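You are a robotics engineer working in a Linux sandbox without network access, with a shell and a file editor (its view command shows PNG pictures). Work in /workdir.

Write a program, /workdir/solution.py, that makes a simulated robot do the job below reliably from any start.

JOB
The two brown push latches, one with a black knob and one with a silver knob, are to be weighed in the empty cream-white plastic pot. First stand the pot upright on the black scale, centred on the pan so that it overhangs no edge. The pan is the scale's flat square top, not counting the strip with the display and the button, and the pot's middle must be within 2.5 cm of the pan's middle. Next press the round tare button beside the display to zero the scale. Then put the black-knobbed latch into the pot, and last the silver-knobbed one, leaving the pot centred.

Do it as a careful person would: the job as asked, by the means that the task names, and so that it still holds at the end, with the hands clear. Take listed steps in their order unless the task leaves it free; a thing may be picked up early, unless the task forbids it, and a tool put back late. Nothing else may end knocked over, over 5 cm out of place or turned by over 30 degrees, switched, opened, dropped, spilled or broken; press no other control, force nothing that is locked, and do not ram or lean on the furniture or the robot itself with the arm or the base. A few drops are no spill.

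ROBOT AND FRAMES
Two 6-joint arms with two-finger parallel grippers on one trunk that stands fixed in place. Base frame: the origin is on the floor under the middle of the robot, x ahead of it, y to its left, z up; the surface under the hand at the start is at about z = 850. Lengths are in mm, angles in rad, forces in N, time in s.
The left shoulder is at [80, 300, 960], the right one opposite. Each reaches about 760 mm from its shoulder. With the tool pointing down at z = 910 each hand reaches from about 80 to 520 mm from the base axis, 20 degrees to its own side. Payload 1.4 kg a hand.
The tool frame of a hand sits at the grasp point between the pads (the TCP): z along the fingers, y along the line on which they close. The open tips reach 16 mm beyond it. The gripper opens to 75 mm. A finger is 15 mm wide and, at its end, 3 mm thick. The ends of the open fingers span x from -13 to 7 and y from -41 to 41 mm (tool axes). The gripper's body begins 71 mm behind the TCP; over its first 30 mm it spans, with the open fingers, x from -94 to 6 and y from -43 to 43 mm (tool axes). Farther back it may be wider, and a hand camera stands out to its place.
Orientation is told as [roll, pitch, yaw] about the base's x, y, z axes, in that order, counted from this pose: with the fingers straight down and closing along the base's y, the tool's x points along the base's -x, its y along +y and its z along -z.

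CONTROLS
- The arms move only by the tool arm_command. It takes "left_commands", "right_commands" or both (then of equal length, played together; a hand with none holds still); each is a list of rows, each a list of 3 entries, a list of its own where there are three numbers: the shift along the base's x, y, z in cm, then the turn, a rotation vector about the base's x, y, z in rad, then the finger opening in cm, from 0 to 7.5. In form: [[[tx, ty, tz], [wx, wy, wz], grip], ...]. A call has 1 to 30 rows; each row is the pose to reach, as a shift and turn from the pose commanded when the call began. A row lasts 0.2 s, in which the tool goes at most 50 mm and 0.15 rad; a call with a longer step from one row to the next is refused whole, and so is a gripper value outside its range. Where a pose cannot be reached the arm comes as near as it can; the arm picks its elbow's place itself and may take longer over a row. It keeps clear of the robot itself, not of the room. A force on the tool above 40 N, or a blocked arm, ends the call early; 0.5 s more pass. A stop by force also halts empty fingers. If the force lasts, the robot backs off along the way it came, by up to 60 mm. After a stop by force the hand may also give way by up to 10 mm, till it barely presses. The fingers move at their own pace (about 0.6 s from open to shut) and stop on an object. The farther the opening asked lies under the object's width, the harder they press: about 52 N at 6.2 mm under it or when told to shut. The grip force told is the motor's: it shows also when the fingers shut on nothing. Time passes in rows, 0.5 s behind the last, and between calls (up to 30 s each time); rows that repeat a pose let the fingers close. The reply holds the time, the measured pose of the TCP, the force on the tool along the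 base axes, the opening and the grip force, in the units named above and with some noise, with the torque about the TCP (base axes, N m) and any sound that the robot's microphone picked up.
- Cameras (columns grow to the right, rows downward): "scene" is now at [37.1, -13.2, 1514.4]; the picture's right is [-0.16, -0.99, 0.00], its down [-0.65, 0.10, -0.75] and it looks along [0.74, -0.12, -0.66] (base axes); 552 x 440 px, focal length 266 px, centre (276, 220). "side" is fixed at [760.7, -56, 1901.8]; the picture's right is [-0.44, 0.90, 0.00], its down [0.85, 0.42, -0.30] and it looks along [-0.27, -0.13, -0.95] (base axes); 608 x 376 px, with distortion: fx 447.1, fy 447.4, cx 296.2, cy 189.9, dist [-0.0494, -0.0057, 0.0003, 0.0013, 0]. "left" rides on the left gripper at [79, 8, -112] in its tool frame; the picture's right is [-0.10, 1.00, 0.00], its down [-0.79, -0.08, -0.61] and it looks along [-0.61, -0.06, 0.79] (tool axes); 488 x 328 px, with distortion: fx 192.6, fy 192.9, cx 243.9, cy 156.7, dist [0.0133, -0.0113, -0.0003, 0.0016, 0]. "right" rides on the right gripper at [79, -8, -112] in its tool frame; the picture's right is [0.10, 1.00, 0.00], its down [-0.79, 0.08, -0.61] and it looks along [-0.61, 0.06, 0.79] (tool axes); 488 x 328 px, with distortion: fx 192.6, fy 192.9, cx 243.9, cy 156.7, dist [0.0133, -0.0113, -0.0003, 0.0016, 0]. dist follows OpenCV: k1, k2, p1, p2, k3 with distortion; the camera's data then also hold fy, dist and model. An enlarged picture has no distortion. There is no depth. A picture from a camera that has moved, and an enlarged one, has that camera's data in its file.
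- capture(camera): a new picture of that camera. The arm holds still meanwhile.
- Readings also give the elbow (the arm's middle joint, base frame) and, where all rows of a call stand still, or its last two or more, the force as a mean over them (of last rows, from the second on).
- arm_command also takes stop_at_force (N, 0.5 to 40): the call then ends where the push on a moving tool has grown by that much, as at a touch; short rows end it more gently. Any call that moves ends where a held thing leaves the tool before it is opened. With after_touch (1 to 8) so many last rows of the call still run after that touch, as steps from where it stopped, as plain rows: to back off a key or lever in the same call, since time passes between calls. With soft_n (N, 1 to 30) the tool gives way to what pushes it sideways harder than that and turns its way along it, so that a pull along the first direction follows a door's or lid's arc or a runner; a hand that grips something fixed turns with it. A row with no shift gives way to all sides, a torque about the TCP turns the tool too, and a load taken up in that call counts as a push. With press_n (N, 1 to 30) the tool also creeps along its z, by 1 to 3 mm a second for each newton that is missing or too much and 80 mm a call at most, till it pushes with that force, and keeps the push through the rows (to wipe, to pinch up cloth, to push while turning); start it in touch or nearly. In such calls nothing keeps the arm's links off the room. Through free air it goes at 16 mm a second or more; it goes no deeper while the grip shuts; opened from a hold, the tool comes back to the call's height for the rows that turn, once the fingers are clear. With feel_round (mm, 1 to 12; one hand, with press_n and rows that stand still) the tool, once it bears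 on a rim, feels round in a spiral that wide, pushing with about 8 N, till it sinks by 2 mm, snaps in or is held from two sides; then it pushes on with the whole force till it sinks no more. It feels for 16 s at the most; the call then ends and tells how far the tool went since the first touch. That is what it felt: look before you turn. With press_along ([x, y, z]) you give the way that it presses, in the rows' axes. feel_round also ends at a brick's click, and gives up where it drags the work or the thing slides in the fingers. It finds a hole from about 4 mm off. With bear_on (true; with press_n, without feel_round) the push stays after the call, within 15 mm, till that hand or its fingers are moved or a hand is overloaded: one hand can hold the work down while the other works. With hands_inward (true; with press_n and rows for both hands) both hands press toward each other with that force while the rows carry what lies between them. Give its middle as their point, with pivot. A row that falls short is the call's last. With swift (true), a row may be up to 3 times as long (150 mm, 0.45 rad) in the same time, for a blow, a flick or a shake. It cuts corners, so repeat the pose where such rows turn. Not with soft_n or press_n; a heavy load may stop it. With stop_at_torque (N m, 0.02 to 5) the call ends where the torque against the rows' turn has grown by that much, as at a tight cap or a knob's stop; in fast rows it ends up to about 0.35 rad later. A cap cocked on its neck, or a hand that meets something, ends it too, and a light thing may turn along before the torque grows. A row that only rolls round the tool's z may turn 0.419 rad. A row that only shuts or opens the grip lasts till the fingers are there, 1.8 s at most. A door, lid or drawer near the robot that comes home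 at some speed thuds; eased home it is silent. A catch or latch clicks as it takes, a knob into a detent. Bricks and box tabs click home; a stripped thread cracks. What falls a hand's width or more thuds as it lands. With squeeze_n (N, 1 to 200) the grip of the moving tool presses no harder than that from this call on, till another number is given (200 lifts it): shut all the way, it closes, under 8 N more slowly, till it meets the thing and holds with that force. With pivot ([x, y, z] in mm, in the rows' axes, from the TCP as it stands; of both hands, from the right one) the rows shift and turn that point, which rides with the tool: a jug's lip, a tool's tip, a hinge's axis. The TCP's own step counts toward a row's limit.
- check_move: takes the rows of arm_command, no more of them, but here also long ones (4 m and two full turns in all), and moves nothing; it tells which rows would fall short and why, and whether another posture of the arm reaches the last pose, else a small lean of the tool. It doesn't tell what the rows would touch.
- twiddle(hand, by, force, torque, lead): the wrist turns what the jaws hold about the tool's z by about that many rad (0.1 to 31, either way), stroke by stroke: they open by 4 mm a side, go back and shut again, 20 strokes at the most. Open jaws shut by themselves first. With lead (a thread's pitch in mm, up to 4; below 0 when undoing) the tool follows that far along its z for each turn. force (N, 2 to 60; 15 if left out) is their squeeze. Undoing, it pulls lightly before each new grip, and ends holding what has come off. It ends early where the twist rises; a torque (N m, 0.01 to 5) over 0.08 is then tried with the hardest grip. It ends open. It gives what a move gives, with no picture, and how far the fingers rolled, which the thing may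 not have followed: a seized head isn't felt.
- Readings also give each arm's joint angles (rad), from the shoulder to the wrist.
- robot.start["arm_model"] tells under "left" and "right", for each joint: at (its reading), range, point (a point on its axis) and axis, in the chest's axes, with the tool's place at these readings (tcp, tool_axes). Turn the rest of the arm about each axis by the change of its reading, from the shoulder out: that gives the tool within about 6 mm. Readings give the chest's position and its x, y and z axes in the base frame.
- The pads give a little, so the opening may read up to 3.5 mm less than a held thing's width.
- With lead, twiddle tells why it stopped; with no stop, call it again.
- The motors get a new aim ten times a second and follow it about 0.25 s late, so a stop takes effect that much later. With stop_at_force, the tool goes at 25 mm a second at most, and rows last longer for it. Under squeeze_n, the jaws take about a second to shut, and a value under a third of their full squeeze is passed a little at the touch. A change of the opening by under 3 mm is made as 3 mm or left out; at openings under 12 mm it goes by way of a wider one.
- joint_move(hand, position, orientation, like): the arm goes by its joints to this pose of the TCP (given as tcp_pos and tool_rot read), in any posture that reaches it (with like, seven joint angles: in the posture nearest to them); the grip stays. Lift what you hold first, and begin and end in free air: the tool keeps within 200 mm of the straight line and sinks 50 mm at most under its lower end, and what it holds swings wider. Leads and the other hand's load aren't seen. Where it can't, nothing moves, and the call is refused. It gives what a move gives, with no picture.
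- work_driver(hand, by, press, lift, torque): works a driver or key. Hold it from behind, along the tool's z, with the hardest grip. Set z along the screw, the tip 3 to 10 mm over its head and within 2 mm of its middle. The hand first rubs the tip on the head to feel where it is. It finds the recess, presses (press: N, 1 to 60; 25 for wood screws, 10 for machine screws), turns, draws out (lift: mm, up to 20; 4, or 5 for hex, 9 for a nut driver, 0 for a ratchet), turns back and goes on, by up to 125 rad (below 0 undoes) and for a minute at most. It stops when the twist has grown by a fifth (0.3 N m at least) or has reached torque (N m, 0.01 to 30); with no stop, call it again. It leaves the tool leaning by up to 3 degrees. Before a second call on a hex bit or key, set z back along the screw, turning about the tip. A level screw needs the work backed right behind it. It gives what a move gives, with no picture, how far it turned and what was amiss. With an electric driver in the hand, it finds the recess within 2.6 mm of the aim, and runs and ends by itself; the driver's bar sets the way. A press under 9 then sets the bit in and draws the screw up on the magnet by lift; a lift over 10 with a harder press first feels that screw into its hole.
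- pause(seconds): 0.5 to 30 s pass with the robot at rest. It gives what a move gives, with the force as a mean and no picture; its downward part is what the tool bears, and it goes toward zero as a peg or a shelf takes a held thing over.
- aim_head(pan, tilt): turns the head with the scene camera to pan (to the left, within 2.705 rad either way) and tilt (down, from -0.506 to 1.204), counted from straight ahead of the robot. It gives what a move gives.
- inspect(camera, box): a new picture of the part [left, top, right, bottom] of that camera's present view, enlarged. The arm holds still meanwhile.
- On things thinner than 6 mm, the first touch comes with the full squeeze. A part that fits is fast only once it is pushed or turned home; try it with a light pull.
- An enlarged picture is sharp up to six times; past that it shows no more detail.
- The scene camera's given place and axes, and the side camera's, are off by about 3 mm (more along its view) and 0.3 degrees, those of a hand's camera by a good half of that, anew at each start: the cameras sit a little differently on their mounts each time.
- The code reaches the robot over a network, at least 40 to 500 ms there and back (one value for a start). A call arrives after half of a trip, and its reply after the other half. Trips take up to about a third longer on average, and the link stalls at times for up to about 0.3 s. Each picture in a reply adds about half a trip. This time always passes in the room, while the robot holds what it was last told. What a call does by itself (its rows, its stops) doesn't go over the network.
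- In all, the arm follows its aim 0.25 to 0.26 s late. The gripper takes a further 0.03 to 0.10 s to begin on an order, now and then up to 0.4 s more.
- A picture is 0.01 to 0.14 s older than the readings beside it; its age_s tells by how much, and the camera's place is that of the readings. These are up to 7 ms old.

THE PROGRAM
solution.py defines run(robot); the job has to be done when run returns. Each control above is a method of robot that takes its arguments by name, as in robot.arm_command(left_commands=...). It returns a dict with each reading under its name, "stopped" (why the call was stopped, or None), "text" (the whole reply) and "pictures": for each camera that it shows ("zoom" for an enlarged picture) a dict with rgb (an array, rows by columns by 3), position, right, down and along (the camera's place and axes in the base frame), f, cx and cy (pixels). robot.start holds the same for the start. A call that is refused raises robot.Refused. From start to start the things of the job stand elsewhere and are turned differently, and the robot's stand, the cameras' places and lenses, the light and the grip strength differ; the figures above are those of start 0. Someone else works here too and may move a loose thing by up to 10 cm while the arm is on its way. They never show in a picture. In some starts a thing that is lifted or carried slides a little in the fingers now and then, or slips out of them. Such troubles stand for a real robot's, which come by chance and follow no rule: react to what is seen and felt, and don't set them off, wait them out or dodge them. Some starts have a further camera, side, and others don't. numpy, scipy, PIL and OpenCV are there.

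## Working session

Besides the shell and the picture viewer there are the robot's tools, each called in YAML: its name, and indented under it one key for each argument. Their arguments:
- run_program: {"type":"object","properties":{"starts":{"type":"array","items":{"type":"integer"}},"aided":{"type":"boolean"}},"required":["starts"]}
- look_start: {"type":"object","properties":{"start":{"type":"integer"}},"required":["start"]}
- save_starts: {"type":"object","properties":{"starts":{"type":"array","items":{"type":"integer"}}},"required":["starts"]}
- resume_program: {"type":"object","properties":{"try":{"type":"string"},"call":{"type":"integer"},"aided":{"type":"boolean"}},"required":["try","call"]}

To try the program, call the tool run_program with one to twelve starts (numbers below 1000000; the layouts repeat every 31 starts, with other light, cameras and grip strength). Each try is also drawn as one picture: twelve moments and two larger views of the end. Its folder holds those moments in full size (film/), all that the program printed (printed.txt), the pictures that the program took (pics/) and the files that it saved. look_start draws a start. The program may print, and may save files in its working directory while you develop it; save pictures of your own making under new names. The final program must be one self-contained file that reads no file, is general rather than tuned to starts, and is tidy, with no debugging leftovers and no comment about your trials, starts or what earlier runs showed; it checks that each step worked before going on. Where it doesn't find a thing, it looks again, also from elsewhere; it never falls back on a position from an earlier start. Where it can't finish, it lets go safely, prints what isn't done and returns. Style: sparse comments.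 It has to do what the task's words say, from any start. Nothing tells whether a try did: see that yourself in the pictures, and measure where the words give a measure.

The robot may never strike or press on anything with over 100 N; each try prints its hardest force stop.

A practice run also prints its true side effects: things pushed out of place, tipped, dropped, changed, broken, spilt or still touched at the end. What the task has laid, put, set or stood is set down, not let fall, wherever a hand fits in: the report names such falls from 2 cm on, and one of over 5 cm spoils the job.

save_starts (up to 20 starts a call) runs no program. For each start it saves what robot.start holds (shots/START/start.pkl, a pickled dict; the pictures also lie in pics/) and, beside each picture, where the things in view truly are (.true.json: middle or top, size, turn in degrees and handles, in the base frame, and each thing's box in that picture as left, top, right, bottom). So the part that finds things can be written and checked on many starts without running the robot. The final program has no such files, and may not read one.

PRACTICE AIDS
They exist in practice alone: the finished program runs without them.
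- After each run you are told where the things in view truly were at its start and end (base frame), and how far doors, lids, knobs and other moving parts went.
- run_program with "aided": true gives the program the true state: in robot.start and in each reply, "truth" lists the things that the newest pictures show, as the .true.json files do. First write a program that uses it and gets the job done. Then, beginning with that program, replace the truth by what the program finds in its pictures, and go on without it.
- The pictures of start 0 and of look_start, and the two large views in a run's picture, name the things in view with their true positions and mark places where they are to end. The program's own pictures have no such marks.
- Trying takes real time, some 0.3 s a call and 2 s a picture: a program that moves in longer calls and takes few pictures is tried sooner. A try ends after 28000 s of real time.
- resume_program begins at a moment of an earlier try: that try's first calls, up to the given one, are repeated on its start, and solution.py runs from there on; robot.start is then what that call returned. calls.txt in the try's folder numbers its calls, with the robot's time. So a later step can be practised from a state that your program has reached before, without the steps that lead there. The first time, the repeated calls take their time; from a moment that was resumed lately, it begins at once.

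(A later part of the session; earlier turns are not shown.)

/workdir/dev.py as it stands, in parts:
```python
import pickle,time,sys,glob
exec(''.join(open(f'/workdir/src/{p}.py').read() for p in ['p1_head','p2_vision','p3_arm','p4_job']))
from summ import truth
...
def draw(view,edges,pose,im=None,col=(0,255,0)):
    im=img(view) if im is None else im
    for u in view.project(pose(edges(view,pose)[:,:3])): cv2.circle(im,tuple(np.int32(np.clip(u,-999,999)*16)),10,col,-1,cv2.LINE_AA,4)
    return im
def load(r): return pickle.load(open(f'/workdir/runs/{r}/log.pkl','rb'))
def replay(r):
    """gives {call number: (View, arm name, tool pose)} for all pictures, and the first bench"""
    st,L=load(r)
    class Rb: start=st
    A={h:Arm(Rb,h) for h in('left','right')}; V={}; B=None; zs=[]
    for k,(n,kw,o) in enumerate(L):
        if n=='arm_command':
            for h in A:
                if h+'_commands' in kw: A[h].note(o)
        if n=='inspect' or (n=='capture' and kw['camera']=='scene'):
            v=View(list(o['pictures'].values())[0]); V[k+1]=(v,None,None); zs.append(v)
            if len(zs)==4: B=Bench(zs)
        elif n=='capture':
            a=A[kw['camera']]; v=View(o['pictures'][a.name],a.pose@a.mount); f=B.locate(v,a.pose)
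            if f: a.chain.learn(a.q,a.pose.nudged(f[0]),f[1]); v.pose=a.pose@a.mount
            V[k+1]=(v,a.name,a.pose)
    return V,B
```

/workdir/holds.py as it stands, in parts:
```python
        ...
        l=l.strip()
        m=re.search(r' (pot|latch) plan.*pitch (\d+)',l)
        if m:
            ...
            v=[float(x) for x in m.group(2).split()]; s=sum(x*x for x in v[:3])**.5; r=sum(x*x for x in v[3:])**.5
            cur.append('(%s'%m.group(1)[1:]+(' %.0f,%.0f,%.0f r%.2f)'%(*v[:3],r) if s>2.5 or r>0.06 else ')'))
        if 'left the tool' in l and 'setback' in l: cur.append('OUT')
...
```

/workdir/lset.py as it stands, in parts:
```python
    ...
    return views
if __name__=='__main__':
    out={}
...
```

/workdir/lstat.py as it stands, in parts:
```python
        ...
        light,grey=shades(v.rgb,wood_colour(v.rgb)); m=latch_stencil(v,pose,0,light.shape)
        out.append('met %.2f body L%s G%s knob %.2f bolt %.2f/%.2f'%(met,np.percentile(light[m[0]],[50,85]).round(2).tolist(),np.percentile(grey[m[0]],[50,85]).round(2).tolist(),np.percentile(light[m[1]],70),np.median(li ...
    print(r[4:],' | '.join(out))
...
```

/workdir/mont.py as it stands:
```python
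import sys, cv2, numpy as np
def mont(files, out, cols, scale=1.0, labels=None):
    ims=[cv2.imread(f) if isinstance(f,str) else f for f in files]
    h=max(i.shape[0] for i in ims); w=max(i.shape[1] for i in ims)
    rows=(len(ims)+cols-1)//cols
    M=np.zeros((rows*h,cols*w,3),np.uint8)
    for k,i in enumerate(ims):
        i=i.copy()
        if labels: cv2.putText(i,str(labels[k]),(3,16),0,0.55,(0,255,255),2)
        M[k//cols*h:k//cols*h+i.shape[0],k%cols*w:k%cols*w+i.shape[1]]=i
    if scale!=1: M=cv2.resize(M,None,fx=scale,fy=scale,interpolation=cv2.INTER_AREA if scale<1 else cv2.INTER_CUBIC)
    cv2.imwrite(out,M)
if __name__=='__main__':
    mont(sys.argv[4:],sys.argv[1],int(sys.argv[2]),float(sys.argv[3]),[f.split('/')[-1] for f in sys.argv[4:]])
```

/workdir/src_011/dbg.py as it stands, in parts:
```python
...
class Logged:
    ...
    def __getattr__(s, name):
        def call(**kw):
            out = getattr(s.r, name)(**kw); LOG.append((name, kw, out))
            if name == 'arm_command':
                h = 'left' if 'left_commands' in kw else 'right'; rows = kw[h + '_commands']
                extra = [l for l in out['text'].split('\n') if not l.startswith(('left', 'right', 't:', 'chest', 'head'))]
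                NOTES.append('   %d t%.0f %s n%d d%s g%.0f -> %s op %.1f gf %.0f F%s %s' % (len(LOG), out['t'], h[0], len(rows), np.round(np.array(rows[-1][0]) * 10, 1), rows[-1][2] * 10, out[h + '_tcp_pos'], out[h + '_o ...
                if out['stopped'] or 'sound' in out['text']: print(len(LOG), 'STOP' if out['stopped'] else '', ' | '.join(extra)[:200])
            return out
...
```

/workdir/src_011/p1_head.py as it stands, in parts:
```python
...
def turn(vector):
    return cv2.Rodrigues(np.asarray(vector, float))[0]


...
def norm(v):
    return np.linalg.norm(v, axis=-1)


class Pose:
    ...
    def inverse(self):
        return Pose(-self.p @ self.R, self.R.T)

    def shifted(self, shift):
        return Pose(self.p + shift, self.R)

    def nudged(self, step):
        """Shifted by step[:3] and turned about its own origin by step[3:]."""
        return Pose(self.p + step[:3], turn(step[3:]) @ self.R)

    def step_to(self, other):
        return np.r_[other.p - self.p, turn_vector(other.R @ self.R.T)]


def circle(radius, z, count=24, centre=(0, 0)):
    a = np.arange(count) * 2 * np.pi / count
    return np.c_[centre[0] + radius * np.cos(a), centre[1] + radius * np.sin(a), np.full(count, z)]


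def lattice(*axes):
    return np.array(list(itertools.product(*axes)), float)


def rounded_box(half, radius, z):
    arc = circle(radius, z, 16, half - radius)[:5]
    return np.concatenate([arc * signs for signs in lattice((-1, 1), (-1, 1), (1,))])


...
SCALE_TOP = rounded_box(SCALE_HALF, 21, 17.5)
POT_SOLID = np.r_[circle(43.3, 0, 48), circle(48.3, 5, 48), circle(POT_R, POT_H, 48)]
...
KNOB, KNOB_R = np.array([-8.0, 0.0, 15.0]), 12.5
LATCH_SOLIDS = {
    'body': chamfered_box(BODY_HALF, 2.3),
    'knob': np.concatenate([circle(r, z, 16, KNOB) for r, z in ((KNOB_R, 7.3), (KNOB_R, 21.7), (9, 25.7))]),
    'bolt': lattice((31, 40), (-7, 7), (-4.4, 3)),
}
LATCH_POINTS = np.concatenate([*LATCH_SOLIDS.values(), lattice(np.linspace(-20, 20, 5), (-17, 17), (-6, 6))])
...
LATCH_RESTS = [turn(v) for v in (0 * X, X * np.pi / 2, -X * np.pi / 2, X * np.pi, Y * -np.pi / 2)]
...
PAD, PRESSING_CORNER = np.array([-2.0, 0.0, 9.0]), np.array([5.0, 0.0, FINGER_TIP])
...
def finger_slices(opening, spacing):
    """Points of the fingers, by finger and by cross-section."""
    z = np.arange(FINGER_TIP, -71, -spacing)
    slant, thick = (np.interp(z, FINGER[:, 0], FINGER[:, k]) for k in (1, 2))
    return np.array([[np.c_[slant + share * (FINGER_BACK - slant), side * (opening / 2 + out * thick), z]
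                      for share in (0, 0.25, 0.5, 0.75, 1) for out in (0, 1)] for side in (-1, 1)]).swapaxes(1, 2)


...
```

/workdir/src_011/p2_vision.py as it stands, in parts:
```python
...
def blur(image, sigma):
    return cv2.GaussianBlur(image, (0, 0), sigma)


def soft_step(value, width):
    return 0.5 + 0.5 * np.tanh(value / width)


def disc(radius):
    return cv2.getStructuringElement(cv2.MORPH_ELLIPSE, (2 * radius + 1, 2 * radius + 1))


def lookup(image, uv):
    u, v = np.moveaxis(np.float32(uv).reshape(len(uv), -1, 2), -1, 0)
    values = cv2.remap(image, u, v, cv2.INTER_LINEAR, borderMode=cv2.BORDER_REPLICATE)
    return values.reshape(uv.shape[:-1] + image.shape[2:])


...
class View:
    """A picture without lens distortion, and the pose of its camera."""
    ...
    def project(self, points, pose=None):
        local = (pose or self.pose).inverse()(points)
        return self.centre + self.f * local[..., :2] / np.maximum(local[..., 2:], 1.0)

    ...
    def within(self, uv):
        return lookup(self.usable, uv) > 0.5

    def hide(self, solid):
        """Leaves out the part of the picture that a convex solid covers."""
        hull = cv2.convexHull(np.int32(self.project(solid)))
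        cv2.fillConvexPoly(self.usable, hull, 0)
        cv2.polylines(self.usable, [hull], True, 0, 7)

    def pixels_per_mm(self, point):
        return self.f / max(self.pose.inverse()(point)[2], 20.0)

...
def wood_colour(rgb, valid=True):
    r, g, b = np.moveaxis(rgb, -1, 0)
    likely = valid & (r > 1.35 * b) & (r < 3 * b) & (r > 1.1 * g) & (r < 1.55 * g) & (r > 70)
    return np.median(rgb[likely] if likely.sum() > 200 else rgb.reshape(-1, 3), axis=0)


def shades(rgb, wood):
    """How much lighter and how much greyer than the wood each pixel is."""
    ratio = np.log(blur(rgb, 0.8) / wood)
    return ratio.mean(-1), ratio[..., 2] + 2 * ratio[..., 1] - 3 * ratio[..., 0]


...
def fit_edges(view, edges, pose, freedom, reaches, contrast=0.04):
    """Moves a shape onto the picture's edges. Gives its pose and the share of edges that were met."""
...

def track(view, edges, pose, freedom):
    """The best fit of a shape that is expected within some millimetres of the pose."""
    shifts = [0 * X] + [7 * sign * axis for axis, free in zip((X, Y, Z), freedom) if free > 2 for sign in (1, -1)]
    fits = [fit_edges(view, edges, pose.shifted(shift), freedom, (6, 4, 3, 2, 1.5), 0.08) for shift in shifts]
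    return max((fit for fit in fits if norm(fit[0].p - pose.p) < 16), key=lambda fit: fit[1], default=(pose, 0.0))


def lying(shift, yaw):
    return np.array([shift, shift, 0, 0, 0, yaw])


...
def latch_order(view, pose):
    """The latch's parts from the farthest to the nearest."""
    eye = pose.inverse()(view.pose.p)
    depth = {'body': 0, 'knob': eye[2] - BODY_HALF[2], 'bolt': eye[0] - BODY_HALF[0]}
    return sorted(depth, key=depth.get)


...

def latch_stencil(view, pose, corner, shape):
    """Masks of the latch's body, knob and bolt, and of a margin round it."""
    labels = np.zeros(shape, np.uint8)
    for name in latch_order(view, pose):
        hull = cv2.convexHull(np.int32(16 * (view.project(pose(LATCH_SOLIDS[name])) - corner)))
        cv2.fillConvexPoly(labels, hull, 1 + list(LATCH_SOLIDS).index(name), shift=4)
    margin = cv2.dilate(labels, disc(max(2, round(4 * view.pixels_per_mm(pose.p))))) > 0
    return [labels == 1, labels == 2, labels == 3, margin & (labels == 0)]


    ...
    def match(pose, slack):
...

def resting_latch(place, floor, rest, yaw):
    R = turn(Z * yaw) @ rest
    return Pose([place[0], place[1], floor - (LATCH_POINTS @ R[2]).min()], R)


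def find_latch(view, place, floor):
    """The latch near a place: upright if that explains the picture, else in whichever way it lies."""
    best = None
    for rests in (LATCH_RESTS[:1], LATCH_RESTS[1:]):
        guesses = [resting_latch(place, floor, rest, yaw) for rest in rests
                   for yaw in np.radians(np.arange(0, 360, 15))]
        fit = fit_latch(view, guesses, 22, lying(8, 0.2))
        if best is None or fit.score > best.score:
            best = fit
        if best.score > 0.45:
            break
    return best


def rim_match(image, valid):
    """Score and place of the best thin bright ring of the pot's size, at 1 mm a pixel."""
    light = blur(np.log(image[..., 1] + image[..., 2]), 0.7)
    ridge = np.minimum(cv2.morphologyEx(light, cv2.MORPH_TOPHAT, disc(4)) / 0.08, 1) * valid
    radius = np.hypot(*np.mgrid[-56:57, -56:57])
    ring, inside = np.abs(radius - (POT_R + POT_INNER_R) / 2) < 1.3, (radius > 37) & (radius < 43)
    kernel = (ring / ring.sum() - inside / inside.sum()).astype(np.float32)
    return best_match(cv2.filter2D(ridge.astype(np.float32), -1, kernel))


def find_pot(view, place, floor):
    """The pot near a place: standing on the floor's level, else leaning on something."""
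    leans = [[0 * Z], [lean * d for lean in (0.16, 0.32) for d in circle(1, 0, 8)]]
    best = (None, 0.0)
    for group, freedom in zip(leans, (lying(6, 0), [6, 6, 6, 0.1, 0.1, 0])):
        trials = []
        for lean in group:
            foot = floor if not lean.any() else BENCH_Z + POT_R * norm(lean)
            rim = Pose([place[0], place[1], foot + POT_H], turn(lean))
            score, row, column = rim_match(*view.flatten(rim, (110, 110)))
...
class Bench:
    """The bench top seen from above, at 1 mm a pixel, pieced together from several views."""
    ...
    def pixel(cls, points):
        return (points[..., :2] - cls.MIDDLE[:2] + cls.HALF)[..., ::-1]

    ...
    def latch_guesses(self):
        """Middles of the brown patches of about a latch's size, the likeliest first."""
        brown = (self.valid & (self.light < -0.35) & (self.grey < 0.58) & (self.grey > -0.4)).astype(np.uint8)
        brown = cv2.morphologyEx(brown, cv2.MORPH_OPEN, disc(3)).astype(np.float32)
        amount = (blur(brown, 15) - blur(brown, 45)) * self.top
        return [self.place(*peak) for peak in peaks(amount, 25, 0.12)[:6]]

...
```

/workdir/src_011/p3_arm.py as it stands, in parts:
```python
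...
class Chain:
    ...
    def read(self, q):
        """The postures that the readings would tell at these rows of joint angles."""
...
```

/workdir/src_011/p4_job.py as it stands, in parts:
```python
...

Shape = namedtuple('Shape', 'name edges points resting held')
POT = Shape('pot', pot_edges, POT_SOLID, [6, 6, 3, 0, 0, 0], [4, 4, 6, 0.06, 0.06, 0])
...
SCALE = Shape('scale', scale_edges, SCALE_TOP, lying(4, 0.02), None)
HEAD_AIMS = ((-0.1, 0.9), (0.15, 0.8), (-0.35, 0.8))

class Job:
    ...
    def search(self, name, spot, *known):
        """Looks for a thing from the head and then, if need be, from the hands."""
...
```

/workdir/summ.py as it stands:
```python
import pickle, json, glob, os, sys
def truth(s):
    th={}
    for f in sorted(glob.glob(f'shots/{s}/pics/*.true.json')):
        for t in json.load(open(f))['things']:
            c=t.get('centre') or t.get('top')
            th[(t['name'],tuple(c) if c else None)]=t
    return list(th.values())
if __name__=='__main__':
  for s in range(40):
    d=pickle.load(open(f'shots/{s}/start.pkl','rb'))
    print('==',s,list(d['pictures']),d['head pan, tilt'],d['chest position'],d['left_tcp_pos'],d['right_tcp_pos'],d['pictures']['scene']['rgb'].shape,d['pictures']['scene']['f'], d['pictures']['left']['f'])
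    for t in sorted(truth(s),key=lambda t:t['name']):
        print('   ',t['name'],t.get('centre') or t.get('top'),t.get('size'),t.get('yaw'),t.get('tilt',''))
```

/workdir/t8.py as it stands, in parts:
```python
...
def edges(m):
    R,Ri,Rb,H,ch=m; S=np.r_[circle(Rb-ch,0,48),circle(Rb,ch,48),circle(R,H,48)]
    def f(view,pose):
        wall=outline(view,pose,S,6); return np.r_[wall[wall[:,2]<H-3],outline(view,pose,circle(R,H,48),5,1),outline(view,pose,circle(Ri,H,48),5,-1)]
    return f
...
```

View /workdir/v/a.png

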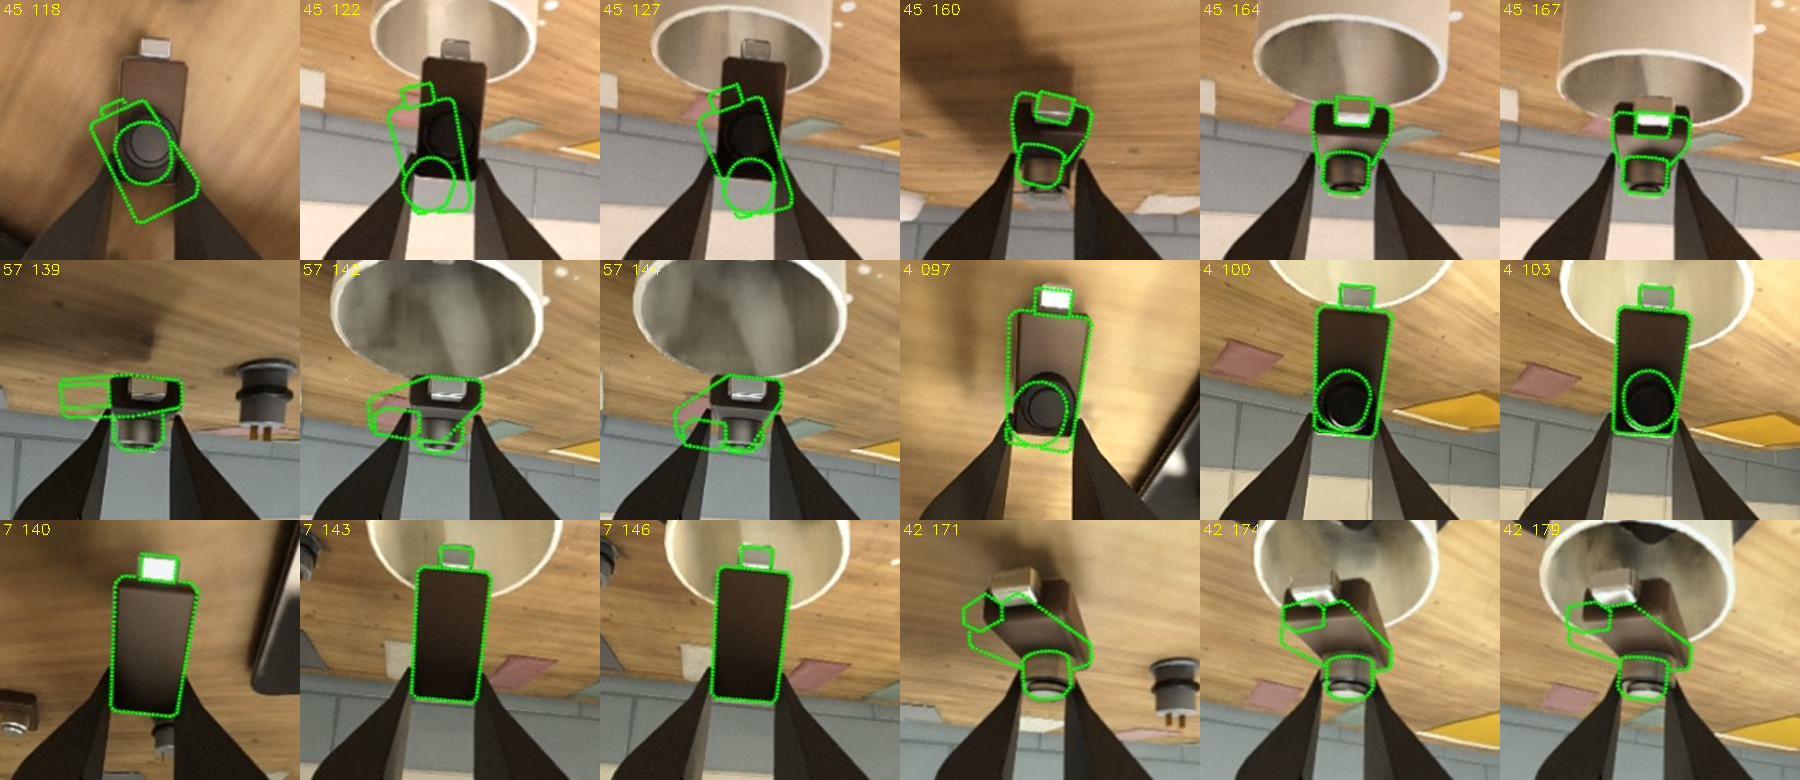

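```bash
cd /workdir && cat > ed.py <<'E'
def sub(f,a,b):
    f=f'/workdir/src/{f}.py'; s=open(f).read(); assert s.count(a)==1,(f,a[:60],s.count(a)); open(f,'w').write(s.replace(a,b))
def between(f,a,b,new):
    f=f'/workdir/src/{f}.py'; s=open(f).read(); assert s.count(a)==1,(a,s.count(a)); i=s.index(a); j=s.index(b,i+1); open(f,'w').write(s[:i]+new+s[j:])
H,V,A,J='p1_head','p2_vision','p3_arm','p4_job'
E
python - <<'E'
from ed import *
between(V,'def track(','def lying(','''def sweep(view, edges, poses, shifts, contrast):
    """The poses, each at the shift where its outline lies best along the picture's edges; the best first."""
    sigma = max(view.pixels_per_mm(poses[0].p), 1.0)
    slopes = np.dstack(np.gradient(blur(np.log(view.rgb.mean(-1)), sigma))[::-1]) * 2.5 * sigma / contrast
    trials = []
    for pose in poses:
        samples = edges(view, pose)
        uv = view.project(pose(samples[:, :3]) + shifts[:, None])
        slope, seen = lookup(slopes, uv), view.within(uv)
        across, whole = (slope * samples[:, 3:5]).sum(-1) ** 2, (slope ** 2).sum(-1)
        scores = (seen * (2 * across - whole) / (whole + 1)).sum(1) / (seen.sum(1) + 30) - norm(shifts) / 500
        trials.append((scores.max(), pose.shifted(shifts[scores.argmax()])))
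    return [pose for _, pose in sorted(trials, key=lambda trial: -trial[0])]


def track(view, shape, poses, shifts, freedom):
    """The best fit of a shape that is expected at the first pose but may be at any, moved by any shift."""
    starts = poses[:1] + sweep(view, shape.edges, poses, shifts, shape.contrast)[:5]
    fits = [fit_edges(view, shape.edges, start, freedom, (4, 3, 2, 1.5), 0.08) for start in starts]
    return max(fits, key=lambda fit: fit[1] - norm(poses[0].step_to(fit[0]) / (400, 400, 400, 12, 12, 12)))


''')
between(V,'def latch_stencil(','def resting_latch(','''Shape = namedtuple('Shape', 'name edges points contrast freedom')
POT = Shape('pot', pot_edges, POT_SOLID, 0.06, [5, 5, 3, 0, 0, 0])
LATCH = Shape('latch', latch_edges, LATCH_POINTS, 0.2, [4, 4, 2, 0, 0, 0.08])
SCALE = Shape('scale', scale_edges, SCALE_TOP, 0.2, lying(4, 0.02))
Latch = namedtuple('Latch', 'pose score knob_light')


def judge_latch(view, pose, met):
    """Scores a fit by its edges and its brown body, and tells how much lighter than that the knob is."""
    labels, scale = np.zeros(view.usable.shape, np.uint8), view.pixels_per_mm(pose.p)
    for name in latch_order(view, pose):
        hull = cv2.convexHull(np.int32(view.project(pose(LATCH_SOLIDS[name])).round()))
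        cv2.fillConvexPoly(labels, hull, 1 + list(LATCH_SOLIDS).index(name))
    body, knob = labels == 1, labels == 2
    margin = (cv2.dilate(labels, disc(max(2, round(5 * scale)))) > 0) & (labels == 0)
    if not body.any():
        return Latch(pose, 0.0, np.nan)
    light, grey = shades(view.rgb, wood_colour(view.rgb))
    brown = soft_step(-0.3 - light, 0.15) * soft_step(0.55 - grey, 0.15)
    knob_light = np.percentile(light[knob], 70) - np.median(light[body]) if knob.sum() > 60 * scale ** 2 else np.nan
    return Latch(pose, met * (1 + brown[body].mean() - brown[margin].mean()) / 2, knob_light)


''')
between(V,'def find_latch(','def rim_match(','''def find_latch(view, place, floor):
    """The latch near a place: upright if that explains the picture, else in whichever way it lies."""
    fits, span = [], np.arange(-25, 26, 2.5)
    for rests, freedom in ((LATCH_RESTS[:1], lying(5, 0.15)), (LATCH_RESTS, [5, 5, 1, 0.06, 0.06, 0.15])):
        poses = [resting_latch(place, floor, rest, yaw) for rest in rests for yaw in np.radians(np.arange(0, 360, 10))]
        for start in sweep(view, latch_edges, poses, lattice(span, span, (0,)), LATCH.contrast)[:3 + 2 * len(rests)]:
            fits.append(judge_latch(view, *fit_edges(view, latch_edges, start, freedom, (3, 2, 1.5), 0.08)))
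        best = max(fits, key=lambda fit: fit.score)
        if best.score > 0.66:
            break
    return best


def latch_holds(held, opening):
    """The ways in which flat pads this far apart can hold the latch, starting from its pose in the tool's frame."""
    if abs(held.R[1, 2]) > 0.7:
        return [held]
    spins = 0.17 * np.array(sorted(range(-7, 8), key=abs)) if opening < 29 else [np.arctan(-held.R[1, 0] / held.R[1, 1])]
    poses = [held @ Pose(KNOB, turn(Z * spin)) @ Pose(-KNOB) for spin in spins]
    return [pose.shifted(-Y * pose(KNOB)[1]) for pose in poses]


def find_hold(view, shape, held, opening):
    """How a thing sits in the fingers, where it may have slid and swung; the view is in the tool's frame."""
    holds = latch_holds(held, opening) if shape is LATCH else [held]
    poses = [Pose(PAD, turn(Y * swing)) @ Pose(-PAD) @ hold for swing in 0.15 * np.array([0, 1, -1, 2, -2, 3, -3, 4, -4])
             for hold in holds]
    shifts = lattice(np.arange(-20, 21, 2.5), (0,) if shape is LATCH else (-5, -2.5, 0, 2.5, 5), np.arange(-10, 26, 2.5))
    wobble = 0.08 if len(holds) > 1 else 0.04
    return track(view, shape, poses, shifts, [3, 2, 3, wobble, 0.08, wobble])


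''')
between(J,"Shape = namedtuple(","HEAD_AIMS","")
E
cat > theld.py <<'E'
from dev import *
import re,copy
def cases(r,kind):
    """replays held checks: the view in the tool frame, the opening, and the hold expected before"""
    st,L=load(r); out=[]
    class Rb: start=st
    N=open(f'runs/{r}/notes.txt').read().split('\n')
    V,B=replay(r); prev=None
    for l in N:
        m=re.match(r'(\d+) held '+kind,l)
        if m:
            k=int(m.group(1)); v,h,tool=V[k]; op=[o[h+'_opening'] for n,kw,o in L[:k] if n=='arm_command'][-1]
            for finger in finger_slices(op,9):
                for piece in zip(finger,finger[1:]): v.hide(tool(np.concatenate(piece)))
            v.pose=tool.inverse()@v.pose; out.append((k,v,op,tool,l))
    return out
if __name__=='__main__':
    C={}
    for d in sorted(glob.glob('runs/01[01]_*')):
        r=d.split('/')[-1]
        if r=='011_start44': continue
        C[r]=cases(r,'(pot|latch)')
    pickle.dump({r:[(k,v.__dict__|{'pose':(v.pose.p,v.pose.R)},op,(t.p,t.R),l) for k,v,op,t,l in c] for r,c in C.items()},open('/tmp/held.pkl','wb'))
E
time python theld.py; grep -m3 "held latch" runs/011_start45/notes.txt; grep -m2 "watch latch" runs/011_start45/notes.txt
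```

```text
118 held latch [ 604.7 -272.7  886.8] rot[ 19.  35. -29.] 0.41 [  6.66   2.04 -11.94  -0.18  -0.66  -0.13]
122 held latch [ 634.2 -104.  1039.6] rot[  72.   15. -122.] 0.45 [-1.13 -2.33 -2.65 -0.27  0.31  0.16]
127 held latch [ 634.4  -89.  1024.6] rot[  73.    7. -116.] 0.41 [ 0.35  6.52 -5.38 -0.18  0.29  0.04]
89 watch latch [ 579.6 -351.1  858.4] rot[ -0.  -0. -22.] 0.12 [ 9.36 -2.01  1.09 -0.   -0.    0.02]
106 watch latch [ 607.2 -271.1  851.1] rot[ -0.  -0. -33.] 0.76 [ 0.65  1.15 -6.2  -0.    0.   -0.02]
real	3m27.299s
user	3m30.499s
sys	0m3.999s
```

```bash
cd /workdir && cat > theld2.py <<'E'
from dev import *
import re
C=pickle.load(open('/tmp/held.pkl','rb')); tiles=[]; kind=sys.argv[1]; t0=time.time(); n=0
for r,cs in C.items():
    last=-99; line=r[4:].replace('start','')
    for k,vd,op,tool,l in cs:
        if 'held '+kind not in l: continue
        v=View.__new__(View); v.__dict__=dict(vd); v.pose=Pose(*vd['pose']); tool=Pose(*tool); shape=LATCH if kind=='latch' else POT
        m=re.search(r'\[([^\]]*)\] rot\[([^\]]*)\] ([\d.]+) \[([^\]]*)\]',l)
        if not m: last=-99; continue
        p,rv,met0,step=[np.array(x.split(),float) for x in m.groups()]
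        if k-last>12:
            held=(tool.inverse()@Pose(p,turn(np.radians(rv)))).nudged(-step); line+=' |'
        last=k
        found,met=find_hold(v,shape,held,op); s=held.step_to(found); n+=1
        line+=' (%.2f>%.2f'%(met0[0],met)+(' %.0f,%.0f,%.0f r%.2f)'%(*s[:3],norm(s[3:])) if norm(s[:3])>2.5 or norm(s[3:])>.08 else ')')
        if met<0.75 or met0[0]<0.6 or norm(s[:3])>9:
            im=draw(v,shape.edges,found); h,w=im.shape[:2]
            c=cv2.resize(im[int(h*.08):int(h*.62),int(w*.3):int(w*.72)] if kind=='latch' else im[:int(h*.7),int(w*.15):int(w*.85)],(225,195),interpolation=cv2.INTER_AREA)
            cv2.putText(c,r[4:].replace('start','')+' %d %.2f'%(k,met),(2,14),0,0.5,(0,255,255),1); tiles.append(c)
        if met>.5: held=found
    print(line.replace('0.','.'))
print((time.time()-t0)/n,'s each',len(tiles))
tiles=tiles[:32]; tiles+=[0*tiles[0]]*(-len(tiles)%8)
cv2.imwrite('v/a.png',np.vstack([np.hstack(tiles[k:k+8]) for k in range(0,len(tiles),8)]))
E
python theld2.py latch
```

```text
20 | (.88>.86) (.84>.84 -4,0,7 r.13) (.87>.86) | (.44>.87 -5,-4,-10 r.52) (.43>.82 -2,0,2 r.16) (.43>.84)
28 | (.90>.87 -2,-2,3 r.02) (.90>.89) (.77>.76) | (.88>.89 1,1,0 r.09) (.81>.81 0,-2,4 r.10) (.81>.82)
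29 | (.78>.77 0,0,-3 r.05) (.83>.84) (.88>.86) | (.87>.85 2,-1,2 r.20) (.82>.93 5,1,2 r.21) (.93>.90 -8,0,-6 r.26)
4 | (.58>.88 1,1,18 r.30) (.78>.84 1,-1,-2 r.16) (.80>.83) | (.86>.87 -3,-0,-1 r.04) (.82>.81) (.83>.83)
6 | (.86>.86 -6,1,2 r.07) (.92>.90) (.94>.94) | (.84>.84 -3,2,1 r.08) (.79>.77) (.75>.74)
7 | (.74>.78 -3,2,4 r.27) | (.88>.96 12,2,-0 r.30) (.90>.89 -3,-0,3 r.10) (.89>.89)
41 | (.88>.86 -1,-2,0 r.08) (.77>.78 -0,-0,1 r.08) (.83>.78) | (.75>.78 -0,-2,-1 r.15) (.83>.87 3,1,-1 r.16) (.79>.82)
42 | (.83>.82 -3,2,1 r.19) (.80>.80 1,-0,-1 r.09) (.80>.78) | (.83>.84 4,5,-3 r.29) | (.44>.83 11,6,-8 r.42) (.48>.78) (.50>.79)
43 | (.84>.80 -1,-1,4 r.08) (.75>.78 -1,-0,3 r.04) (.82>.80) | (.88>.93 -5,2,4 r.19) (.82>.86) (.75>.83)
45 | (.41>.89 19,5,2 r.51) (.45>.84 -2,0,6 r.06) (.41>.86) | (.60>.79 -11,-1,3 r.29) (.73>.71 3,0,1 r.13) (.71>.72)
48 | (.91>.90 3,0,-2 r.03) (.91>.88 -0,-0,2 r.11) (.87>.87) | (.75>.76) (.80>.81) (.89>.86)
49 | (.97>.97 1,-0,-4 r.03) (.89>.89) (.92>.90) | (.81>.77) (.79>.79) (.79>.80)
50 | (.91>.92) (.90>.87 -1,0,3 r.02) (.85>.86) | (.78>.80 -5,2,1 r.06) (.87>.83) (.80>.78)
52 | (.89>.82) (.86>.81) (.83>.81) | (.83>.79 -2,1,3 r.02) (.79>.77) (.70>.76)
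55 | (.85>.84) (.90>.81 -1,0,3 r.12) (.85>.82) | (.55>.71 -11,-1,2 r.28) (.69>.69) (.62>.68)
57 | (.87>.87) (.85>.89 1,-1,2 r.14) (.82>.86) | (.50>.83 -15,5,12 r.78) (.56>.88) (.64>.82)
61
0.23922719955444335 s each 21
```

View /workdir/v/a.png

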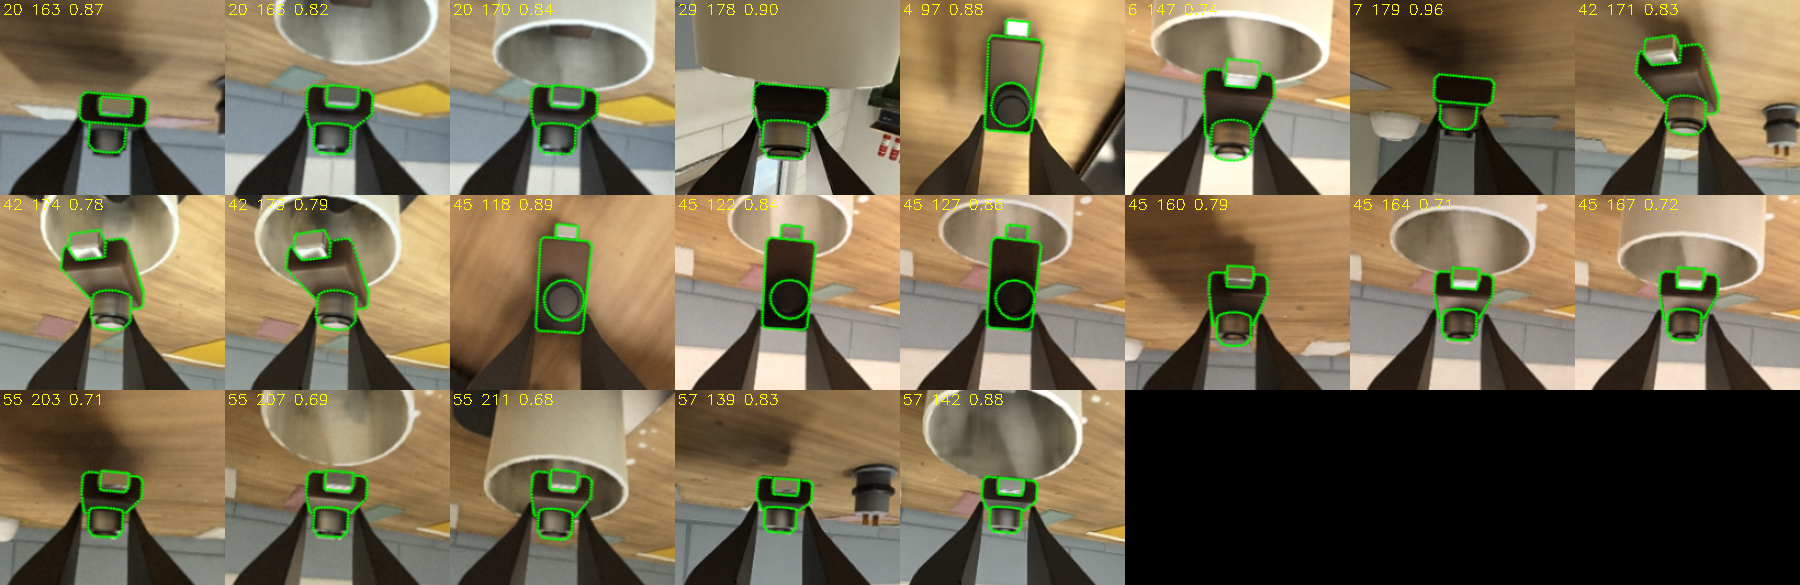

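```bash
cd /workdir && python theld2.py pot; cp v/a.png v/b.png; cat > tfind.py <<'E'
from dev import *
import re
rows=[]; seen=set(); tiles=[]; t0=time.time(); n=0
for d in sorted(glob.glob('runs/'+sys.argv[1])):
    r=d.split('/')[-1]; st,L=load(r)
    for l in open(d+'/notes.txt'):
        m=re.match(r'(\d+) latch \[([^\]]*)\].* (-?[\d.]+) (\S+)$',l.strip())
        if not m or L[int(m.group(1))-1][0]!='inspect': continue
        k=int(m.group(1)); p=np.array(m.group(2).split(),float); key=(r,*np.round(p[:2]/25))
        if key in seen: continue
        seen.add(key); v=View(L[k-1][2]['pictures']['zoom']); place=np.r_[p[:2]+np.random.default_rng(k).uniform(-12,12,2),850]
        fit=find_latch(v,place,850.); n+=1; rows.append((fit.score,float(m.group(3)),r[4:].replace('start',''),k,fit.knob_light,fit.pose.R[2,2]))
        if 0.38<fit.score<0.66 or (fit.score>.6 and fit.pose.R[2,2]<.95):
            c=v.project(fit.pose.p).astype(int); im=np.pad(draw(v,latch_edges,fit.pose),((100,100),(100,100),(0,0)))[c[1]:c[1]+200,c[0]:c[0]+200].copy()
            if im.shape[:2]==(200,200): cv2.putText(im,'%s %d %.2f'%(rows[-1][2],k,fit.score),(2,14),0,0.5,(0,255,255),1); tiles.append(im)
print((time.time()-t0)/n)
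print(' '.join('%.2f/%.2f'%(a[0],a[1]) for a in sorted(rows)).replace('0.','.'))
print('knob',np.sort([a[4] for a in rows if a[0]>.55]).round(2).tolist())
tiles=tiles[:27]; tiles+=[0*tiles[0]]*(-len(tiles)%9)
cv2.imwrite('v/a.png',np.vstack([np.hstack(tiles[k:k+9]) for k in range(0,len(tiles),9)]))
E
python tfind.py '01[01]_*'; python - <<'E'
import cv2,numpy as np
a,b=cv2.imread('/workdir/v/a.png'),cv2.imread('/workdir/v/b.png'); cv2.imwrite('/workdir/v/a.png',np.vstack([b,a]))
E
```

```text
20 | (.86>.84 -0,-2,-3 r.02) (.91>.92 -4,-1,8 r.07) (.93>.86)
28 | (.97>.97) (.97>.98) (.96>.96)
29 | (.93>.93 2,-5,-5 r.04) (.93>.94) (1.00>1.00 -4,2,9 r.07)
4 | (.70>.71 -3,1,-4 r.05) (.98>.98) (.99>.98)
6 | (.90>.93 1,-5,-2 r.02) (.97>.97) (.97>.99)
7 | (.71>.71 6,-1,-3 r.00) (.89>.89 -3,-1,3 r.05) (.88>.91)
41 | (.94>.92 1,-3,-2 r.02) (.94>.94) (.94>.94)
42 | (.75>.81 -1,-3,1 r.07) (.89>.88) (.85>.95)
43 | (.67>.71 -1,-3,-5 r.04) (.77>.78) (.77>.81)
45 | (.83>.83 2,-3,-1 r.02) (.96>.98 -3,1,8 r.05) (.96>.97)
48 | (.52>.52 -1,-5,-3 r.04) (.68>.68) (.72>.72)
49 | (.97>.98 1,-4,-5 r.02) (.98>1.00) (.97>.98) | (.98>.98 -1,0,-4 r.05) (.98>.98)
50 | (.64>.66 -1,2,-4 r.07) (.87>.85 3,0,-2 r.03) (.87>.87)
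52 | (.96>.97 -2,-2,-6 r.06) (.97>.97) (.98>.97)
55 | (.80>.80 0,2,-9 r.08) (.95>.95) (.96>.97)
57 | (.97>.95 0,-1,-6 r.11) (.99>.97) (.96>.96)
61 | (.58>.69 3,3,13 r.15) (.97>.96 8,-14,-2 r.18) (.28>.70 14,-2,-32 r.29)
0.24531295614422494 s each 12
1.6047886004814735
.14/-.04 .16/.42 .16/.27 .17/.06 .17/.32 .23/.22 .24/.20 .25/.07 .26/.29 .27/.08 .27/.24 .29/.63 .29/.37 .29/.43 .29/.36 .29/.61 .30/.42 .33/.57 .33/.19 .34/.22 .37/.33 .49/.54 .57/.55 .62/.57 .62/.49 .63/.58 .64/.55 .64/.55 .64/.65 .65/.35 .65/.24 .65/.56 .66/.53 .66/.55 .66/.61 .67/.47 .67/.60 .68/.63 .68/.64 .68/.62 .69/.66 .69/.62 .70/.51 .71/.58 .72/.50 .72/.60 .72/.61 .73/.56 .73/.68 .73/.66 .73/.58 .74/.68 .74/.48 .75/.67 .75/.63 .75/.62 .76/.56 .78/.65 .79/.62 .79/.63 .80/.62 .80/.67 .81/.68 .81/.65 .83/.69
knob [-0.23, -0.22, -0.22, -0.22, -0.22, -0.22, -0.21, -0.21, -0.21, -0.2, -0.19, -0.18, -0.16, -0.15, -0.14, -0.14, -0.13, -0.11, -0.07, -0.03, -0.01, 0.81, 0.94, 0.95, 0.97, 0.98, 1.0, 1.0, 1.0, 1.01, 1.01, 1.01, 1.02, 1.02, 1.03, 1.04, 1.04, 1.08, 1.08, 1.09, 1.12, 1.17, nan]
```

View /workdir/v/a.png

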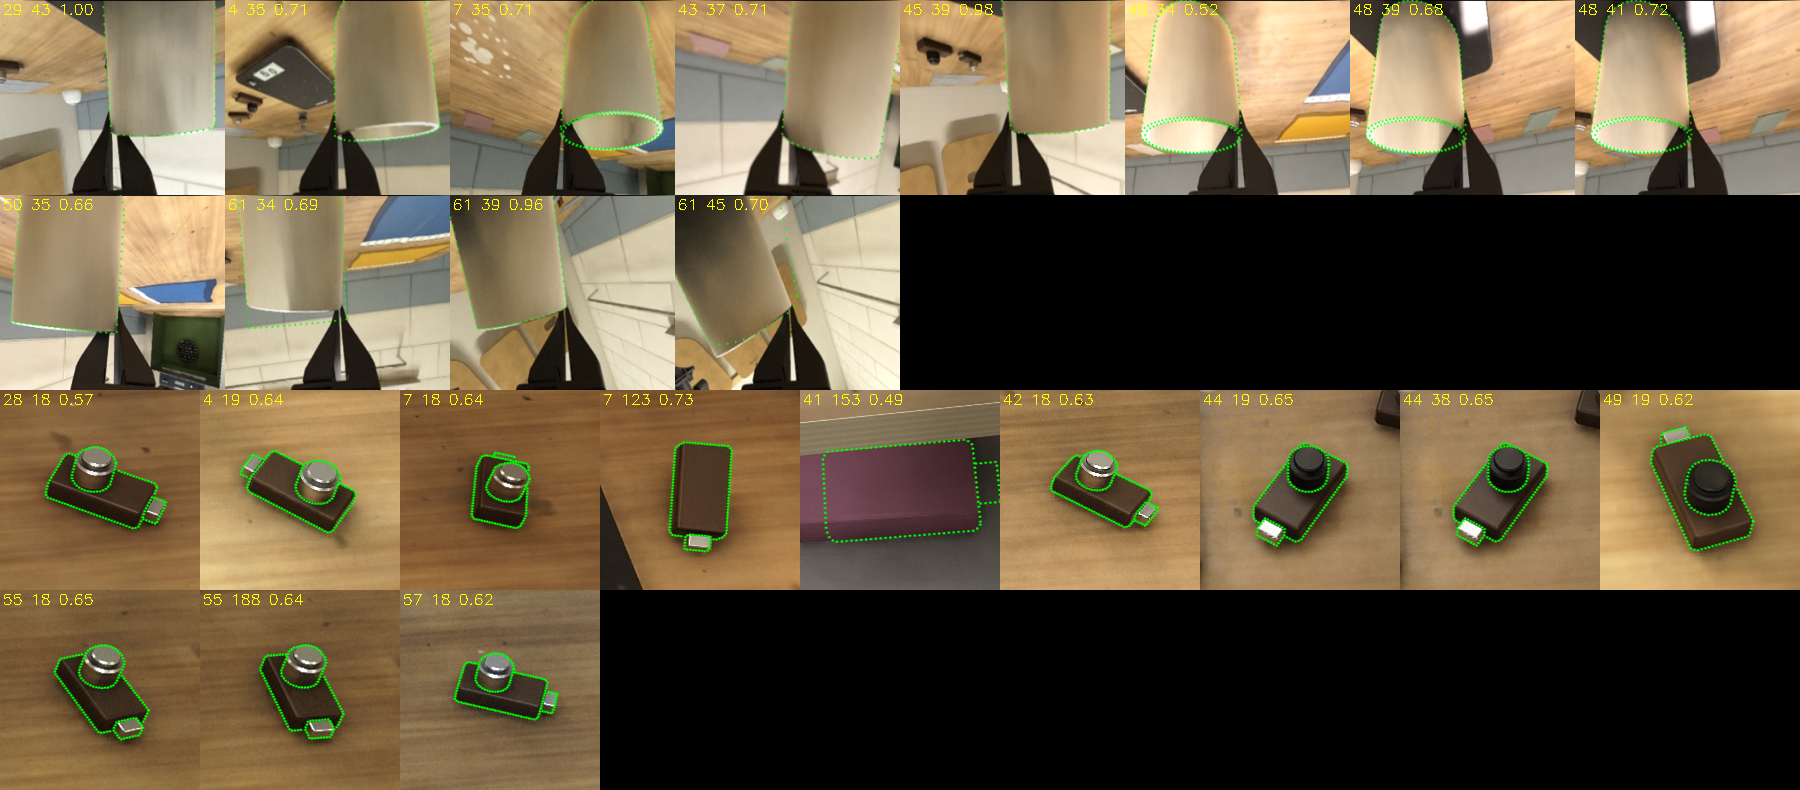

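```bash
cd /workdir && python - <<'E'
from ed import *
between(V,'def find_hold(','def rim_match(','''def pot_holds(held):
    """The same for the pot, which hinges on the fingers' tips once it has slid down to them."""
    hinge = np.cross(held.R[:, 2], Y)
    return [Pose(PAD, turn(hinge * angle)) @ Pose(-PAD) @ held for angle in 0.08 * outward(3)]


def find_hold(view, shape, held, opening):
    """How a thing sits in the fingers, where it may have slid and swung; the view is in the tool's frame."""
    holds = latch_holds(held, opening) if shape is LATCH else pot_holds(held)
    poses = [Pose(PAD, turn(Y * swing)) @ Pose(-PAD) @ hold for swing in 0.13 * outward(4) for hold in holds]
    shifts = lattice(np.arange(-20, 26, 2.5), (0,), np.arange(-10, 26, 2.5))
    wobble = 0.08 if len(holds) > 1 else 0.04
    return track(view, shape, poses, shifts, [3, 2, 3, wobble, 0.08, wobble])


''')
sub(V,"0.17 * np.array(sorted(range(-7, 8), key=abs))","0.17 * outward(7)")
sub(H,"def rounded_box(",'''def outward(count):
    """The whole numbers from 0 out to that count on both sides."""
    return np.array(sorted(range(-count, count + 1), key=abs))


def rounded_box(''')
E
python theld2.py pot | tail -4
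cat > ttop.py <<'E'
from dev import *
F=pickle.load(open('/tmp/first.pkl','rb')); tops=[]
for r in sys.argv[1:]:
    B=Bench([View(p) for k,p in F[r][5:9]])
    im=np.uint8(np.clip(B.rgb,0,255))[...,::-1].copy(); im[B.top==0]//=3
    for g in B.latch_guesses(): cv2.circle(im,tuple(np.int32(B.pixel(g))),30,(0,255,0),2)
    tops.append(cv2.resize(im,None,fx=.45,fy=.45)[::-1,::-1])
cv2.imwrite('v/a.png',np.vstack([np.hstack(tops[k:k+3]) for k in range(0,len(tops),3)]))
E
python ttop.py 011_start44 011_start41 011_start61 010_start7 011_start49 011_start48
```

```text
55 | (.80>.80 0,3,-8 r.07) (.95>.96) (.96>.96)
57 | (.97>.96 0,-1,-6 r.08) (.99>.98 0,0,0 r.09) (.96>1.00 -0,-0,0 r.12)
61 | (.58>.77 18,9,15 r.12) (.97>.96 -6,-19,-4 r.19) (.28>.86 -19,-26,-6 r.31)
0.38231889706737593 s each 13
```

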